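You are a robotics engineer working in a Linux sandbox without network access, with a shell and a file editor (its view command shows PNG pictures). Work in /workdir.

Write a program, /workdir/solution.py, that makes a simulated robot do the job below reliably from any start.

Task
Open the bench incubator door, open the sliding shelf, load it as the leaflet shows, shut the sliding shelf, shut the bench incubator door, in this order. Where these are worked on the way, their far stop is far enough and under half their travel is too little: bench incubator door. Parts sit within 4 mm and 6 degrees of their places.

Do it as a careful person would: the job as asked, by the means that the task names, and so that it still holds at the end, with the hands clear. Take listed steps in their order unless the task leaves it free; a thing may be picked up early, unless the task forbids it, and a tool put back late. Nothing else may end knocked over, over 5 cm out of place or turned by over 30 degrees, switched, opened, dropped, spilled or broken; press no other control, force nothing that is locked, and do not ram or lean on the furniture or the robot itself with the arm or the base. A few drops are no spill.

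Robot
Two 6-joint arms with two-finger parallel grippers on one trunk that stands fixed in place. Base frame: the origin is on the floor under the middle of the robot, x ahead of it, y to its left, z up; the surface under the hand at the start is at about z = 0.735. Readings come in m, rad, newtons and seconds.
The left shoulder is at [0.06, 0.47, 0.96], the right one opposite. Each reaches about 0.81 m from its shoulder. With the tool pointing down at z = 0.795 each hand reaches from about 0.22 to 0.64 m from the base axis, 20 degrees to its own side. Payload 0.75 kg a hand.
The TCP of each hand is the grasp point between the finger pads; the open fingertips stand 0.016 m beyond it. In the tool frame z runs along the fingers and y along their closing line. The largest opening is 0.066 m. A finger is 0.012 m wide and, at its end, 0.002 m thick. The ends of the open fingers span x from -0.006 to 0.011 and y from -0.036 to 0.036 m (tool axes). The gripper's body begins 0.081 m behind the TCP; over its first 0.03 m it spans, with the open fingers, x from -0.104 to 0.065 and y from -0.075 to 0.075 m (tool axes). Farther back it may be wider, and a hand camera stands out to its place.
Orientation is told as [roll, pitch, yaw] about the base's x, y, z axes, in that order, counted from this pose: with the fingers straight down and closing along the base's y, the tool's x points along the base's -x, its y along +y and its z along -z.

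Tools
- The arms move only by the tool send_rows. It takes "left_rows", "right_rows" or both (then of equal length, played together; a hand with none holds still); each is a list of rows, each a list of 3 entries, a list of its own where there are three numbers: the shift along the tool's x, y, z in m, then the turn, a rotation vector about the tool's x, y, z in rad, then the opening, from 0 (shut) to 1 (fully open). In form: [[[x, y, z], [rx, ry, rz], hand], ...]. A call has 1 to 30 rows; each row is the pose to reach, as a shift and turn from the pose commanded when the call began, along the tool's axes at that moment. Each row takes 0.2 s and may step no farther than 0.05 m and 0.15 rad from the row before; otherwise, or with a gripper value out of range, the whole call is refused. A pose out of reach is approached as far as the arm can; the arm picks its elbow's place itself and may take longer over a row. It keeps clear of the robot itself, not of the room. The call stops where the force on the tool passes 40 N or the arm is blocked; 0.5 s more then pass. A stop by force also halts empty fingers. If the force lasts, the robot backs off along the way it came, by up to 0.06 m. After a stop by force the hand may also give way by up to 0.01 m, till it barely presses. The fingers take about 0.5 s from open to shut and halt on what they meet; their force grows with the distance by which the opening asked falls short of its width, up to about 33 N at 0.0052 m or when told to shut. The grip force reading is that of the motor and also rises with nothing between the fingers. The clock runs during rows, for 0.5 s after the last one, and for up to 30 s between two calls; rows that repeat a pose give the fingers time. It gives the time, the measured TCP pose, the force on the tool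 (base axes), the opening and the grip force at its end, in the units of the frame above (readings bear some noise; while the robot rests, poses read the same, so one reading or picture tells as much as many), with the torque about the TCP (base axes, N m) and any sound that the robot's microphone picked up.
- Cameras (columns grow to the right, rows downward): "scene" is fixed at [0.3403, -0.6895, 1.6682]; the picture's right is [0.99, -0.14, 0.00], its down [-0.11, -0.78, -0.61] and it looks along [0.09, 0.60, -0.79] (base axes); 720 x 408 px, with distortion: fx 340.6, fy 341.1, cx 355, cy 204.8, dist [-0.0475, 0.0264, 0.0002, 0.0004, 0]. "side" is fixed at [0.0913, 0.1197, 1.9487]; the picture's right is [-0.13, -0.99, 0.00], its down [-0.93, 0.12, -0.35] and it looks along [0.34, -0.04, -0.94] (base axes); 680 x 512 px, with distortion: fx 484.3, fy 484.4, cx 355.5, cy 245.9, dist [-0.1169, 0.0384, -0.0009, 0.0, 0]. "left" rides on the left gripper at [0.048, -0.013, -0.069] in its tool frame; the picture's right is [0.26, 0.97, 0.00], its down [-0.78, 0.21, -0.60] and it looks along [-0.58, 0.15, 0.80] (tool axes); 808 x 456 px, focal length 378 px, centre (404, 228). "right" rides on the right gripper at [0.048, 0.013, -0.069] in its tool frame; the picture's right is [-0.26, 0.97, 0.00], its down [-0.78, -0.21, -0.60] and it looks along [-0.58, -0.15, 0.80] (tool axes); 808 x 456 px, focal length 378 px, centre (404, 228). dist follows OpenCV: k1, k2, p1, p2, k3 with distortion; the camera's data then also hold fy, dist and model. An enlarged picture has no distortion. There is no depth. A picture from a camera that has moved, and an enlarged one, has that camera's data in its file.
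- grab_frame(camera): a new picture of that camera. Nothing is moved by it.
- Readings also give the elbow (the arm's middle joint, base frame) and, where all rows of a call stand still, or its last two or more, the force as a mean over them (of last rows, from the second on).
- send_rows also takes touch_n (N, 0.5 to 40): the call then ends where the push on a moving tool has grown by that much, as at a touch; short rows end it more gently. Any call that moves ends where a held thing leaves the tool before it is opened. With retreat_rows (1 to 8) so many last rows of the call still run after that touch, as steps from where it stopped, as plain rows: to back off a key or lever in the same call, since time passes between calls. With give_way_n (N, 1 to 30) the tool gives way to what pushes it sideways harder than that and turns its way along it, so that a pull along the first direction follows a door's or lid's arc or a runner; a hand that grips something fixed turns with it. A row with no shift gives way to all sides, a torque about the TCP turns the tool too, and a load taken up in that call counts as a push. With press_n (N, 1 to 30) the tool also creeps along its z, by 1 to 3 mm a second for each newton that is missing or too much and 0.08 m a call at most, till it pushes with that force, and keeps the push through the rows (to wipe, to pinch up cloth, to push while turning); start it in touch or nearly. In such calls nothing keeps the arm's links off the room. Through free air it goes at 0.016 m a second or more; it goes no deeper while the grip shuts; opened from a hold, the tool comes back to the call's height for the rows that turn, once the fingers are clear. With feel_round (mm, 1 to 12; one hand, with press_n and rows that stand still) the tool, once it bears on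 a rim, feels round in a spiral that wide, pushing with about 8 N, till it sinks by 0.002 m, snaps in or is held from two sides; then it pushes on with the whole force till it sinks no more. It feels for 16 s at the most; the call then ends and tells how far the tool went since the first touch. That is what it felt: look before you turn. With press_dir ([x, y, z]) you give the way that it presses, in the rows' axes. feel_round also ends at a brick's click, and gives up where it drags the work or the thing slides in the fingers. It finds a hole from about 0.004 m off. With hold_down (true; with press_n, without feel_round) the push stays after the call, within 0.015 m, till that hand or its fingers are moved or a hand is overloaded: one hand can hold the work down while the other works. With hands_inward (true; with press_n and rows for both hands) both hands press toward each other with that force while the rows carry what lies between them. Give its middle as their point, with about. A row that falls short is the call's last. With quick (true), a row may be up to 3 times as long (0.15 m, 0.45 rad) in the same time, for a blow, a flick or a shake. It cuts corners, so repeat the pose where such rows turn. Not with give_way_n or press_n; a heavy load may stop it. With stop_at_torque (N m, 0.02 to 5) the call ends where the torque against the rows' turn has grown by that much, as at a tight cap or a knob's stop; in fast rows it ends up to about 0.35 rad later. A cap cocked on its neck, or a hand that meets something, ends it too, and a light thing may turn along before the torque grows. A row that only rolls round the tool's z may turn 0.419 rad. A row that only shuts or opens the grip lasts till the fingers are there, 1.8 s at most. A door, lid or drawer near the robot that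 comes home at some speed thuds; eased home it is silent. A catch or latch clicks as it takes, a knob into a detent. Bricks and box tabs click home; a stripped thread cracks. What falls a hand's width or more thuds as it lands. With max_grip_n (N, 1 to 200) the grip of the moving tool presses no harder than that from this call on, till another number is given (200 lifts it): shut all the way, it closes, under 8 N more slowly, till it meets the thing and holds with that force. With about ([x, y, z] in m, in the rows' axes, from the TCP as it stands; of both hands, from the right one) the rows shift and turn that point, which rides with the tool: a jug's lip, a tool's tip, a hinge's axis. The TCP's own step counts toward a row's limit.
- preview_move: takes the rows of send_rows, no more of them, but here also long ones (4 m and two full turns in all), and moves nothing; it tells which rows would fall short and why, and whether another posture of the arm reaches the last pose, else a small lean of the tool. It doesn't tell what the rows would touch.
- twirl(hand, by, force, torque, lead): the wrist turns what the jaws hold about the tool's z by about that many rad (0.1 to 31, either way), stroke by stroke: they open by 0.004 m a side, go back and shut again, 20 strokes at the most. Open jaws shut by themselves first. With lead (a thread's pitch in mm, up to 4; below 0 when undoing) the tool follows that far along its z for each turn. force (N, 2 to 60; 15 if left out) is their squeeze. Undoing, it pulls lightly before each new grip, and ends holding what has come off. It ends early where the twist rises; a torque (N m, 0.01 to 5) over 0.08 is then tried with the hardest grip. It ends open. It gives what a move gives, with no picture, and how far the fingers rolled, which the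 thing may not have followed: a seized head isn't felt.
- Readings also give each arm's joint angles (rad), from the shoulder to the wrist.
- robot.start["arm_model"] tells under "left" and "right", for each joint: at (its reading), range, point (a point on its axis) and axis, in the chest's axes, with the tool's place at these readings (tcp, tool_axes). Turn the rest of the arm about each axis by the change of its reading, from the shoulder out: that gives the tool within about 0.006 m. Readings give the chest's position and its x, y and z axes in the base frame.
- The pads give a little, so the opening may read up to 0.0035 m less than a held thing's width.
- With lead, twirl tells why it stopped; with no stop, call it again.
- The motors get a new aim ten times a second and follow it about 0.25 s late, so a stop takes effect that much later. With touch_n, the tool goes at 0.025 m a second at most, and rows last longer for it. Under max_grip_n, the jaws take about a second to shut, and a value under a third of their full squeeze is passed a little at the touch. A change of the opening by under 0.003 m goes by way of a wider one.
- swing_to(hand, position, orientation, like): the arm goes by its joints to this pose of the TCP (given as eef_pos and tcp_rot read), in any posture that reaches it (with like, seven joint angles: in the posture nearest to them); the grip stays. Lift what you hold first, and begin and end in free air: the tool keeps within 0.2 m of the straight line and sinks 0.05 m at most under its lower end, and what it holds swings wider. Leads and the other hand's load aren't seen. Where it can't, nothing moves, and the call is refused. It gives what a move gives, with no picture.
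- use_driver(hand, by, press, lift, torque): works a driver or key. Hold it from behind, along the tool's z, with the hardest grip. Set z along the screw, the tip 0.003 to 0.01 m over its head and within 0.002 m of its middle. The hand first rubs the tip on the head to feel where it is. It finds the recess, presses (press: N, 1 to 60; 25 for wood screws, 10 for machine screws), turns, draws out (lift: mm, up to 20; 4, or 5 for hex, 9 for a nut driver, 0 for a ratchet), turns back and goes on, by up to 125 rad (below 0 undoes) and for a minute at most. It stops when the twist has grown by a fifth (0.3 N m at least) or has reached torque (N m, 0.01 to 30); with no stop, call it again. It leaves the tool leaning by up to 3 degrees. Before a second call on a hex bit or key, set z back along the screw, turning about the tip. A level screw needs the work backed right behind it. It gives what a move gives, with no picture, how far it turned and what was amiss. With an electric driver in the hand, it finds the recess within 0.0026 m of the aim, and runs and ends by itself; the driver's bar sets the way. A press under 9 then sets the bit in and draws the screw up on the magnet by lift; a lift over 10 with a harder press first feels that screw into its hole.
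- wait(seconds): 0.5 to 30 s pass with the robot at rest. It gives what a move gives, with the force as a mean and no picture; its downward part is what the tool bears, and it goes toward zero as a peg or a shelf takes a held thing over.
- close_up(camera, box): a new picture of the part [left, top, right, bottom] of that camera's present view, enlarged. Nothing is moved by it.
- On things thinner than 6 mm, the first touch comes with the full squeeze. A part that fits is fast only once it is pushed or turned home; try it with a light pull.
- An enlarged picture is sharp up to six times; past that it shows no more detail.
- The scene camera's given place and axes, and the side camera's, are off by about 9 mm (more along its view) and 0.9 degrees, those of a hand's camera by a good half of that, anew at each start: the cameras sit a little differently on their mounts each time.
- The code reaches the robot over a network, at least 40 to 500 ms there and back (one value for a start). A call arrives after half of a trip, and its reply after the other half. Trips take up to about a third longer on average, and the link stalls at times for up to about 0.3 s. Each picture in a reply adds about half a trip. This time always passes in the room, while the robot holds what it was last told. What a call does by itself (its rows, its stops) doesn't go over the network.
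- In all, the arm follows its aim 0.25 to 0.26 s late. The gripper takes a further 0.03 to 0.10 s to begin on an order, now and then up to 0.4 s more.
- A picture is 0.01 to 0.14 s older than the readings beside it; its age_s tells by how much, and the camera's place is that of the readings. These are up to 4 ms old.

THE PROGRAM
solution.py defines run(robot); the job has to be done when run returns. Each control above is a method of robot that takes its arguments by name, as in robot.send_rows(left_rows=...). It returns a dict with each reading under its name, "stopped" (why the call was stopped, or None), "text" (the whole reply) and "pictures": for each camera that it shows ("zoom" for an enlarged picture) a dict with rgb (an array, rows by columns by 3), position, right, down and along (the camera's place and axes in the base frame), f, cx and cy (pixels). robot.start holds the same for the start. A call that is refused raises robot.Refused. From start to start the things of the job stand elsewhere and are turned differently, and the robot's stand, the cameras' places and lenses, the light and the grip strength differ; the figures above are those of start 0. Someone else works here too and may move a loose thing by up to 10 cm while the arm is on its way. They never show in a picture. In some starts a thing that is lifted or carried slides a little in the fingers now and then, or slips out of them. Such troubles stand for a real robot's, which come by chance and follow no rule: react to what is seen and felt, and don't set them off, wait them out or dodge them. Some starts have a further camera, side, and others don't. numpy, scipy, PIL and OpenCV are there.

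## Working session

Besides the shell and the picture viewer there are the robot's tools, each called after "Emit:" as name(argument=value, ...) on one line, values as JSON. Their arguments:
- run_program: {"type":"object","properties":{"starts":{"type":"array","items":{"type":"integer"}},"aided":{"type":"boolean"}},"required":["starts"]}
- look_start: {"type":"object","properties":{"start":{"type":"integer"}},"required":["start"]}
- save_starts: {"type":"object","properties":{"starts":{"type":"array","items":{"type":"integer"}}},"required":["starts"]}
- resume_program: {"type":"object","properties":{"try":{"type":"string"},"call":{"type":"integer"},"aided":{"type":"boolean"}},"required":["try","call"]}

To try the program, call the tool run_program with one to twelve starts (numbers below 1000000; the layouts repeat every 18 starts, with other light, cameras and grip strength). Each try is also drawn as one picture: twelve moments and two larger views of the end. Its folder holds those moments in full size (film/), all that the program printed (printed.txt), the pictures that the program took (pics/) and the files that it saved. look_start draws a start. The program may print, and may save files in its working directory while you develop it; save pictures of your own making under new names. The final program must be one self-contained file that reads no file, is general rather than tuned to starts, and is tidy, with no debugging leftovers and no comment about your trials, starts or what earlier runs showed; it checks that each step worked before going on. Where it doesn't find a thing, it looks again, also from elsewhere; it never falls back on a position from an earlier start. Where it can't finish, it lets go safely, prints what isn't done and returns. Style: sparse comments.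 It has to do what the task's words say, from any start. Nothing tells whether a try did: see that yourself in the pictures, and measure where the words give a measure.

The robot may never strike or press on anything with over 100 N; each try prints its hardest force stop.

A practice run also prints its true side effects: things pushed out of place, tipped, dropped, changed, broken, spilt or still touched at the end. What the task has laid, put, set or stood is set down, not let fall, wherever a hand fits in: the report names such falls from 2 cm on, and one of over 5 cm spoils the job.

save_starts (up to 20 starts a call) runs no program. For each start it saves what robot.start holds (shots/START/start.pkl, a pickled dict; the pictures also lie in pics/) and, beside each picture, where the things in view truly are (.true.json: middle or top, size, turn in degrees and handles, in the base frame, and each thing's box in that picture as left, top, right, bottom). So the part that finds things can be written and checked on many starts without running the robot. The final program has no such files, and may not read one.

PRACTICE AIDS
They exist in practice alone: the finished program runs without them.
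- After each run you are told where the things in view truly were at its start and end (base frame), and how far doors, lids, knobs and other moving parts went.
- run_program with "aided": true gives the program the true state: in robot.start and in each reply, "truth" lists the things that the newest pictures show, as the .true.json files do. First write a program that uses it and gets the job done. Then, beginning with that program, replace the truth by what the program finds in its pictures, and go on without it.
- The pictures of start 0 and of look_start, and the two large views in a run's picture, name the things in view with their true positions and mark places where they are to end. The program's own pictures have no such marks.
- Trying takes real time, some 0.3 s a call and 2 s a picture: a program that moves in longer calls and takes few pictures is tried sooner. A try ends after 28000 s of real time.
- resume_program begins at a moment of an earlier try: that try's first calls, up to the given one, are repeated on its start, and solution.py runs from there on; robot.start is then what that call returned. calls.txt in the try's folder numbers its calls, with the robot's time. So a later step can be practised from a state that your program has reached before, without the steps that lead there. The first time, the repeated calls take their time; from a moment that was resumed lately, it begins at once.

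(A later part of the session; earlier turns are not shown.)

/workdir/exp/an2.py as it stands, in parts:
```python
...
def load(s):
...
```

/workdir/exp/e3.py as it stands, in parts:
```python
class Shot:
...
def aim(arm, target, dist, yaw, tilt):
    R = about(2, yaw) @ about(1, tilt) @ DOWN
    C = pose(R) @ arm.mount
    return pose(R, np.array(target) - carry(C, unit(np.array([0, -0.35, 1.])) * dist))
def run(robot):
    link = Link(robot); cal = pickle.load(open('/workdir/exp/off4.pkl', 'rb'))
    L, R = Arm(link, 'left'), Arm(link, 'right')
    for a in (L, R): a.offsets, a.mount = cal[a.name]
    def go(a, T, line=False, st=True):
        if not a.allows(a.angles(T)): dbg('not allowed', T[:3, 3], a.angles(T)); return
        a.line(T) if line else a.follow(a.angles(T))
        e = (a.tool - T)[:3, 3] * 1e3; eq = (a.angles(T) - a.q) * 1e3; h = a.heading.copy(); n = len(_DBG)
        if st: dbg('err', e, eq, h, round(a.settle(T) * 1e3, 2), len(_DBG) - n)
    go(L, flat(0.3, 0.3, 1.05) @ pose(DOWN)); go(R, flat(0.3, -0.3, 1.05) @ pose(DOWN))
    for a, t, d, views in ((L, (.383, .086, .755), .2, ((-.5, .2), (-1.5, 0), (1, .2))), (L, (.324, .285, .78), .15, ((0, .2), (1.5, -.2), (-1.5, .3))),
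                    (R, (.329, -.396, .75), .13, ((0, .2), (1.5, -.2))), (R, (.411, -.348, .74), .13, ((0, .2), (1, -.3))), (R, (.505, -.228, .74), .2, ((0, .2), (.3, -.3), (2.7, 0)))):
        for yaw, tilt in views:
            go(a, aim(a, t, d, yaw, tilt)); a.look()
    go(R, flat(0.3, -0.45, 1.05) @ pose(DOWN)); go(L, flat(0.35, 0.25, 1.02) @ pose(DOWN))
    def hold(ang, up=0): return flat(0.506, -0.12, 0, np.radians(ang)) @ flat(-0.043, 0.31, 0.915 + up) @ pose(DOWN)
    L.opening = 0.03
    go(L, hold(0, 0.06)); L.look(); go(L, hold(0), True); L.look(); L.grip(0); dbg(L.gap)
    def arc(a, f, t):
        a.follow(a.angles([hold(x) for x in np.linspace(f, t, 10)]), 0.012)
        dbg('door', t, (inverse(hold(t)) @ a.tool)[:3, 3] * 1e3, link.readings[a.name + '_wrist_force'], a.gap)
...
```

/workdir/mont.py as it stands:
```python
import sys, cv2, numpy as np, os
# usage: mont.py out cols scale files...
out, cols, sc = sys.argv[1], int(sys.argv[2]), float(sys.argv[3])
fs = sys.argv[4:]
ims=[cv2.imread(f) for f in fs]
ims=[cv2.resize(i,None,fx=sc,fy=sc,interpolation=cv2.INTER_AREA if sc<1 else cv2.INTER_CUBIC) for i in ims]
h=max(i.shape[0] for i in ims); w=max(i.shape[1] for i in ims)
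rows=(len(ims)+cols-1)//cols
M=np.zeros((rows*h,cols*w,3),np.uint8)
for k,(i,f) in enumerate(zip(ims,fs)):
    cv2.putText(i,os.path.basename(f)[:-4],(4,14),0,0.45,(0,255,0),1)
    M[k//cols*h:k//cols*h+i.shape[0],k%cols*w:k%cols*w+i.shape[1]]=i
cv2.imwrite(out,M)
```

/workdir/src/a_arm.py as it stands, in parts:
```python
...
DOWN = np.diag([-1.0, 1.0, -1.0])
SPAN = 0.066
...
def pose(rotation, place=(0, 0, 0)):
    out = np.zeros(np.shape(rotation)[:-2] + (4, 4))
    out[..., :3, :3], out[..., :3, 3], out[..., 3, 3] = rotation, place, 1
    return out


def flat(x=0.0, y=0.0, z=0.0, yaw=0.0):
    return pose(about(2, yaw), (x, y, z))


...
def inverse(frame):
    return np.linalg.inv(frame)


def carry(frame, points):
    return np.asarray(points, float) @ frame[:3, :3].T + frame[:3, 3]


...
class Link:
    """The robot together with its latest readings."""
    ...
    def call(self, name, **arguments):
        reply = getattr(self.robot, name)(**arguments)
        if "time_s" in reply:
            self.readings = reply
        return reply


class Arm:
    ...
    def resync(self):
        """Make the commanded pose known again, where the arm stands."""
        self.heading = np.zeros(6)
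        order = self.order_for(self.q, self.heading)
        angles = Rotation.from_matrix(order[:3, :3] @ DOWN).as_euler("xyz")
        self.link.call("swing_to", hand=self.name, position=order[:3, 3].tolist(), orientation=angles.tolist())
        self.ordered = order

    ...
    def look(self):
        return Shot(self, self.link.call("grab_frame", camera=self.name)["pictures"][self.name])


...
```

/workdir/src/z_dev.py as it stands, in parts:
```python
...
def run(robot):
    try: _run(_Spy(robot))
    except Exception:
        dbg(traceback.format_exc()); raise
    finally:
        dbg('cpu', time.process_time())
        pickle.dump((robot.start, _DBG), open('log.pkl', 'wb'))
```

View /workdir/v/a.png

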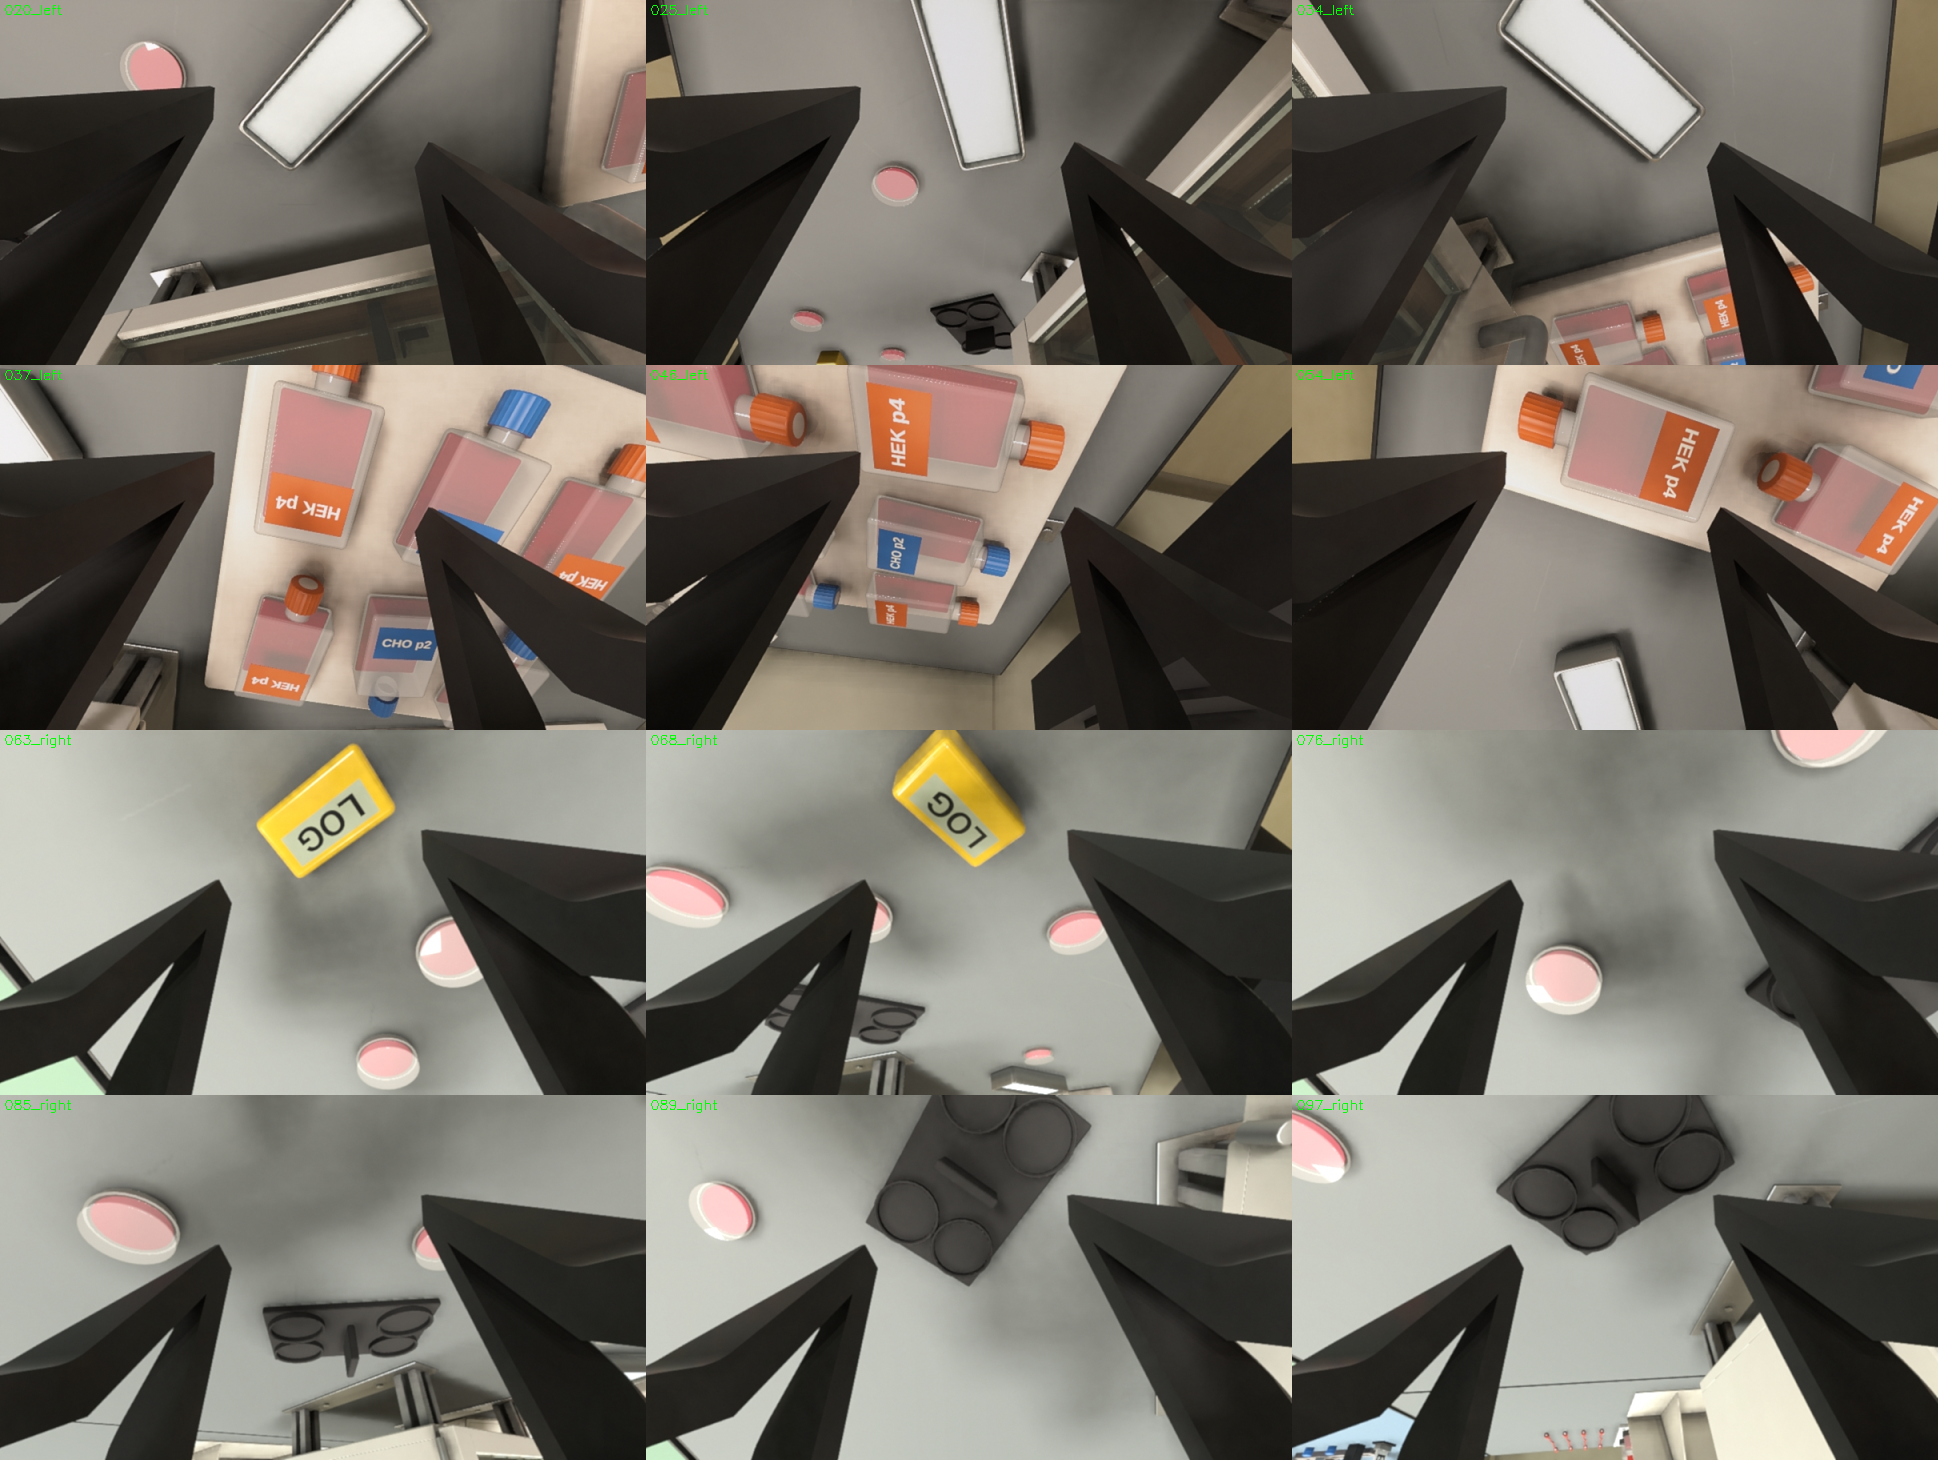

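View /workdir/v/b.png

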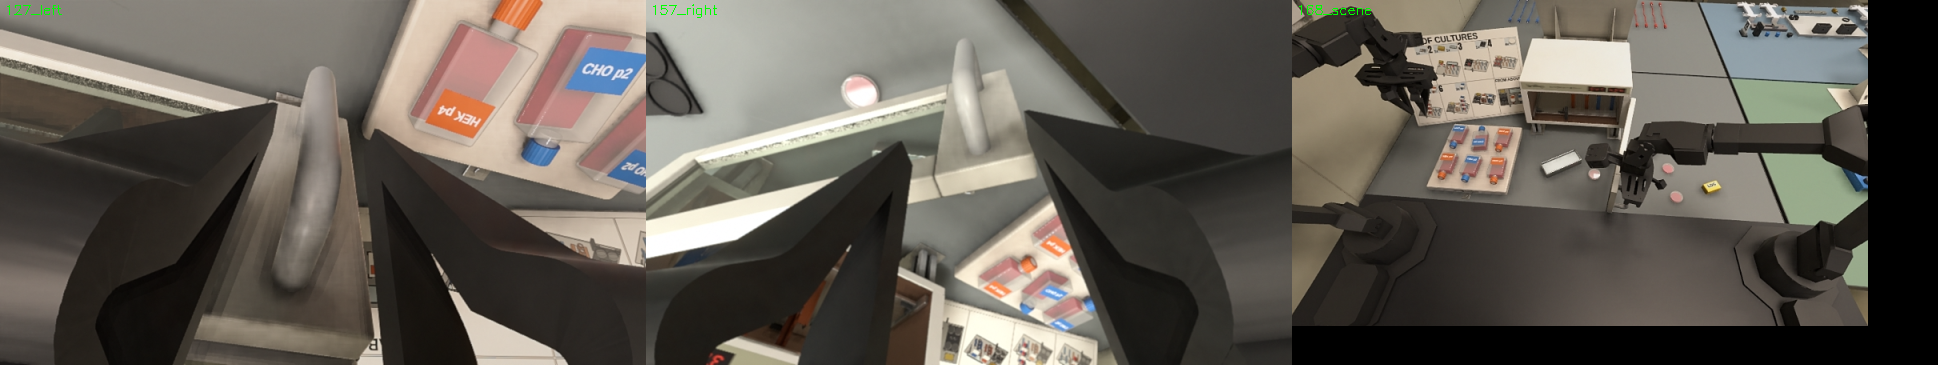

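```bash
cd /workdir; python3 - <<'E'
s=open('exp/e3.py').read()
head=s[:s.index("    go(L, flat(0.3, 0.3, 1.05)")].replace("st=True","st=False").replace("    link = Link(robot);","    st0 = pickle.load(open('/workdir/shots/4/start.pkl','rb'))\n    for k in ('arm_model','pictures'): robot.start[k] = st0[k]\n    link = Link(robot);")
head+="""    def hold(ang, up=0): return flat(0.506, -0.12, 0, np.radians(ang)) @ flat(-0.043, 0.31, 0.915 + up) @ pose(DOWN)
    def zoom(a, X, k):
        v = carry(inverse(a.tool @ a.mount), X); u = v[:2] / v[2] * 377.8 + [404, 228]
        link.call('close_up', camera=a.name, box=[int(x) for x in (u[0] - 404 / k, u[1] - 228 / k, u[0] + 404 / k, u[1] + 228 / k)])
"""
open('exp/head.py','w').write(head)
open('exp/e4.py','w').write(head+"""    R.opening = 0.03; R.resync(); go(R, hold(80, 0.08), True); R.opening = SPAN; go(R, flat(0.35, -0.4, 1.05) @ pose(DOWN))
    X = [0.18, -0.065, 0.83]
    for yaw, tilt, d in ((-1.8, .1, .25), (-1.75, -.4, .2)):
        go(L, aim(L, X, d, yaw, tilt)); L.look(); zoom(L, X, 5)
    for yaw, tilt, d in ((0, -.5, .25), (-.7, -.5, .2), (.2, -.6, .2)):
        go(L, aim(L, (.524, .081, .841), d, yaw, tilt)); L.look()
    go(L, aim(L, (.5, -.11, .86), .25, -1.2, -.5)); L.look()
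""")
E
cat src/a_arm.py exp/e4.py src/z_dev.py > solution.py
```

```text
(no output)
```

Emit:
resume_program(try="006_start4", call=141, aided=true)

```text
start 4: the program crashed; ended at 227 s after 5 calls; force stops 0; side effects: bi door is still touched; picture: runs/007_start4/film.png
truly, at the start (base frame, m): bench incubator door middle [0.498, 0.061, 0.871], turned to 0.0 degrees (shut 0.0, open 150.0); sliding shelf middle [0.628, 0.047, 0.824], slid to 0.0 (shut 0.0, open 0.235); orange-capped flask middle [0.328, 0.451, 0.772], turned -90.0 degrees; blue-capped flask middle [0.324, 0.371, 0.772], turned -94.0 degrees; orange-capped flask middle [0.324, 0.285, 0.772], turned -88.0 degrees; blue-capped flask middle [0.452, 0.455, 0.772], turned -92.0 degrees; blue-capped flask middle [0.45, 0.372, 0.772], turned 99.0 degrees; orange-capped flask middle [0.449, 0.295, 0.772], turned -93.0 degrees; dish carrier middle [0.505, -0.228, 0.752], turned 42.0 degrees; small culture dish middle [0.352, -0.025, 0.741], turned -68.0 degrees; small culture dish middle [0.411, -0.348, 0.741], turned -27.0 degrees; small culture dish middle [0.288, -0.282, 0.741], turned -40.0 degrees; small culture dish middle [0.486, -0.395, 0.741], turned 15.0 degrees; wick pan middle [0.383, 0.086, 0.747], turned -58.0 degrees; temperature logger middle [0.329, -0.396, 0.745], turned -68.0 degrees
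truly, at the end (base frame, m): bench incubator door middle [0.326, -0.095, 0.871], turned to 79.4 degrees (shut 0.0, open 150.0); sliding shelf middle [0.628, 0.047, 0.824], slid to 0.0 (shut 0.0, open 0.235); deck of the sliding shelf top [0.632, 0.05, 0.823], turned -90.0 degrees; orange-capped flask middle [0.328, 0.451, 0.772], turned -90.0 degrees; blue-capped flask middle [0.324, 0.371, 0.772], turned -94.0 degrees; orange-capped flask middle [0.324, 0.285, 0.772], turned -88.0 degrees; blue-capped flask middle [0.452, 0.455, 0.772], turned -92.0 degrees; blue-capped flask middle [0.45, 0.372, 0.772], turned 99.0 degrees; orange-capped flask middle [0.449, 0.295, 0.772], turned -93.0 degrees; dish carrier middle [0.505, -0.228, 0.752], turned 42.0 degrees; small culture dish middle [0.352, -0.025, 0.741], turned -68.0 degrees; small culture dish middle [0.394, -0.268, 0.741], turned -15.0 degrees; small culture dish middle [0.288, -0.282, 0.741], turned -40.0 degrees; small culture dish middle [0.486, -0.395, 0.741], turned 15.0 degrees; wick pan middle [0.383, 0.086, 0.747], turned -58.0 degrees; temperature logger middle [0.329, -0.396, 0.745], turned -68.0 degrees
truly, parts that move: bench incubator door turns from 0 (shut) to 150 (open) degrees: 0 at the start, 0 to 79.4 on the way, 79.4 at the end; sliding shelf slides from 0 (shut) to 235 (open) mm: 0 at the start, 0 to 0 on the way, 0 at the end; light switch rocker turns from -7 (shut) to 7 (open) degrees: 7 at the start, 7 to 7 on the way, 7 at the end
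Traceback (most recent call last):
  File "solution.py", line 320, in run
    try: _run(_Spy(robot))
         ~~~~^^^^^^^^^^^^^
  File "solution.py", line 290, in run
    go(L, aim(L, X, d, yaw, tilt)); L.look(); zoom(L, X, 5)
                                              ~~~~^^^^^^^^^
  File "solution.py", line 286, in zoom
    link.call('close_up', camera=a.name, box=[int(x) for x in (u[0] - 404 / k, u[1] - 228 / k, u[0] + 404 / k, u[1] + 228 / k)])
    ~~~~~~~~~^^^^^^^^^^^^^^^^^^^^^^^^^^^^^^^^^^^^^^^^^^^^^^^^^^^^^^^^^^^^^^^^^^^^^^^^^^^^^^^^^^^^^^^^^^^^^^^^^^^^^^^^^^^^^^^^^^^
  File "solution.py", line 98, in call
    reply = getattr(self.robot, name)(**arguments)
  File "solution.py", line 310, in f
    try: r = getattr(s._r, name)(**k)
             ~~~~~~~~~~~~~~~~~~~^^^^^
Refused: -992 is not a number from 0 to 808
```

```bash
cd /workdir; ls runs; cat runs/007*/dbg.txt; P=($(ls runs/007*/pics/*.png | tail -8)); python3 mont.py v/a.png 3 0.8 ${P[@]}
```

```text
004_start0
004_start10
004_start6
005_start13
005_start2
005_start4
006_start4
007_start4
[3 p-1] not allowed [ 0.17 -0.05  1.  ] [-1.37  0.87  0.39  0.05  1.97  0.45]
[5 p0] REFUSED close_up -992 is not a number from 0 to 808
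[5 p0] Traceback (most recent call last):
  File "solution.py", line 320, in run
    try: _run(_Spy(robot))
         ~~~~^^^^^^^^^^^^^
  File "solution.py", line 290, in run
    go(L, aim(L, X, d, yaw, tilt)); L.look(); zoom(L, X, 5)
                                              ~~~~^^^^^^^^^
  File "solution.py", line 286, in zoom
    link.call('close_up', camera=a.name, box=[int(x) for x in (u[0] - 404 / k, u[1] - 228 / k, u[0] + 404 / k, u[1] + 228 / k)])
    ~~~~~~~~~^^^^^^^^^^^^^^^^^^^^^^^^^^^^^^^^^^^^^^^^^^^^^^^^^^^^^^^^^^^^^^^^^^^^^^^^^^^^^^^^^^^^^^^^^^^^^^^^^^^^^^^^^^^^^^^^^^^
  File "solution.py", line 98, in call
    reply = getattr(self.robot, name)(**arguments)
  File "solution.py", line 310, in f
    try: r = getattr(s._r, name)(**k)
             ~~~~~~~~~~~~~~~~~~~^^^^^
           ~~~~~~~~~~~~^^
Refused: -992 is not a number from 0 to 808

[5 p0] cpu 0.71804607
```

View /workdir/v/a.png

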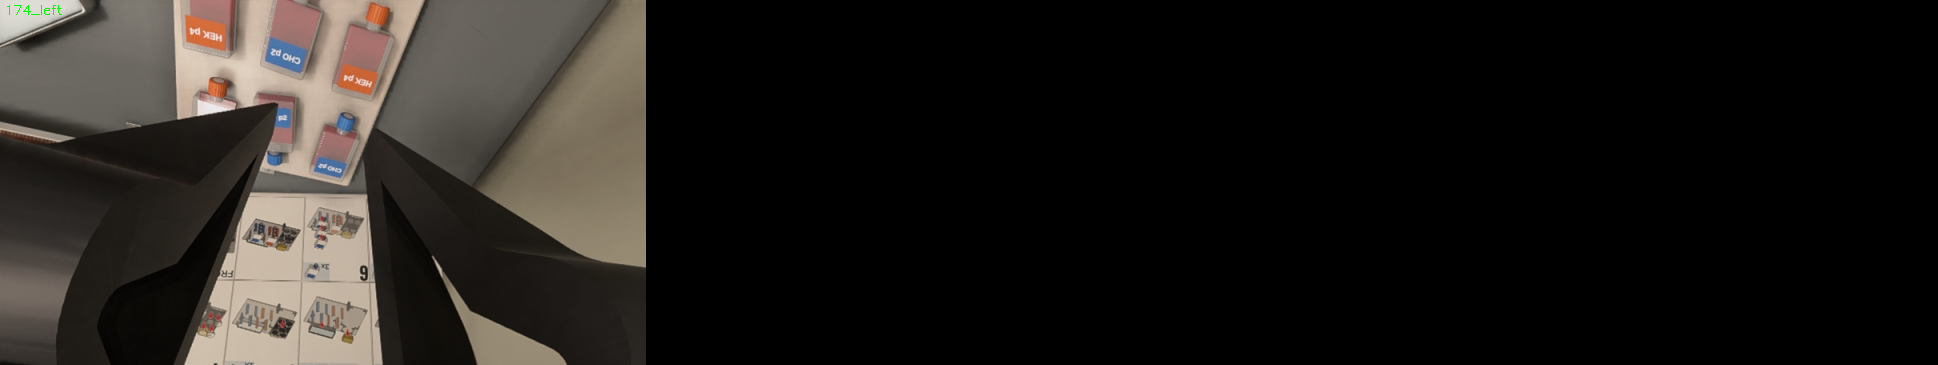

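```bash
cd /workdir; (cat exp/head.py; cat <<'E'
    R.opening = 0.03; R.resync(); go(R, hold(80, 0.08), True); R.opening = SPAN
    X = [0.18, -0.065, 0.83]
    for yaw, tilt, d in ((1.4, -.2, .25), (1.5, -.5, .25)):
        go(R, aim(R, X, d, yaw, tilt)); R.look(); zoom(R, X, 5)
    go(R, flat(0.35, -0.4, 1.05) @ pose(DOWN))
    for yaw, tilt, d in ((0, -.5, .25), (-.7, -.5, .2), (.2, -.6, .2)):
        go(L, aim(L, (.524, .081, .841), d, yaw, tilt)); L.look()
    go(L, aim(L, (.5, -.11, .86), .25, -1.2, -.5)); L.look()
E
) > exp/e4.py
cat src/a_arm.py exp/e4.py src/z_dev.py > solution.py; sed -i 's/dbg(traceback.format_exc()); raise/dbg(traceback.format_exc()); print("CRASH")/' src/z_dev.py solution.py
```

```text
(no output)
```

Emit:
resume_program(try="006_start4", call=141, aided=true)

```text
start 4: the program ran to its end; ended at 251 s after 18 calls; force stops 0; side effects: bi door is still touched; picture: runs/008_start4/film.png
truly, at the start (base frame, m): bench incubator door middle [0.498, 0.061, 0.871], turned to 0.0 degrees (shut 0.0, open 150.0); sliding shelf middle [0.628, 0.047, 0.824], slid to 0.0 (shut 0.0, open 0.235); orange-capped flask middle [0.328, 0.451, 0.772], turned -90.0 degrees; blue-capped flask middle [0.324, 0.371, 0.772], turned -94.0 degrees; orange-capped flask middle [0.324, 0.285, 0.772], turned -88.0 degrees; blue-capped flask middle [0.452, 0.455, 0.772], turned -92.0 degrees; blue-capped flask middle [0.45, 0.372, 0.772], turned 99.0 degrees; orange-capped flask middle [0.449, 0.295, 0.772], turned -93.0 degrees; dish carrier middle [0.505, -0.228, 0.752], turned 42.0 degrees; small culture dish middle [0.352, -0.025, 0.741], turned -68.0 degrees; small culture dish middle [0.411, -0.348, 0.741], turned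 -27.0 degrees; small culture dish middle [0.288, -0.282, 0.741], turned -40.0 degrees; small culture dish middle [0.486, -0.395, 0.741], turned 15.0 degrees; wick pan middle [0.383, 0.086, 0.747], turned -58.0 degrees; temperature logger middle [0.329, -0.396, 0.745], turned -68.0 degrees
truly, at the end (base frame, m): bench incubator door middle [0.326, -0.094, 0.871], turned to 79.4 degrees (shut 0.0, open 150.0); sliding shelf middle [0.628, 0.047, 0.824], slid to 0.0 (shut 0.0, open 0.235); deck of the sliding shelf top [0.632, 0.05, 0.823], turned -90.0 degrees; orange-capped flask middle [0.328, 0.451, 0.772], turned -90.0 degrees; blue-capped flask middle [0.324, 0.371, 0.772], turned -94.0 degrees; orange-capped flask middle [0.324, 0.285, 0.772], turned -88.0 degrees; blue-capped flask middle [0.452, 0.455, 0.772], turned -92.0 degrees; blue-capped flask middle [0.45, 0.372, 0.772], turned 99.0 degrees; orange-capped flask middle [0.449, 0.295, 0.772], turned -93.0 degrees; dish carrier middle [0.505, -0.228, 0.752], turned 42.0 degrees; small culture dish middle [0.352, -0.025, 0.741], turned -68.0 degrees; small culture dish middle [0.394, -0.268, 0.741], turned -15.0 degrees; small culture dish middle [0.288, -0.282, 0.741], turned -40.0 degrees; small culture dish middle [0.486, -0.395, 0.741], turned 15.0 degrees; wick pan middle [0.383, 0.086, 0.747], turned -58.0 degrees; temperature logger middle [0.329, -0.396, 0.745], turned -68.0 degrees
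truly, parts that move: bench incubator door turns from 0 (shut) to 150 (open) degrees: 0 at the start, 0 to 79.4 on the way, 79.4 at the end; sliding shelf slides from 0 (shut) to 235 (open) mm: 0 at the start, 0 to 0 on the way, 0 at the end
```

```bash
cd /workdir; cat runs/008*/dbg.txt; P=($(ls runs/008*/pics/*.png | tail -8)); python3 mont.py v/a.png 3 0.8 ${P[@]}
```

```text
[18 p7] cpu 0.599355974
```

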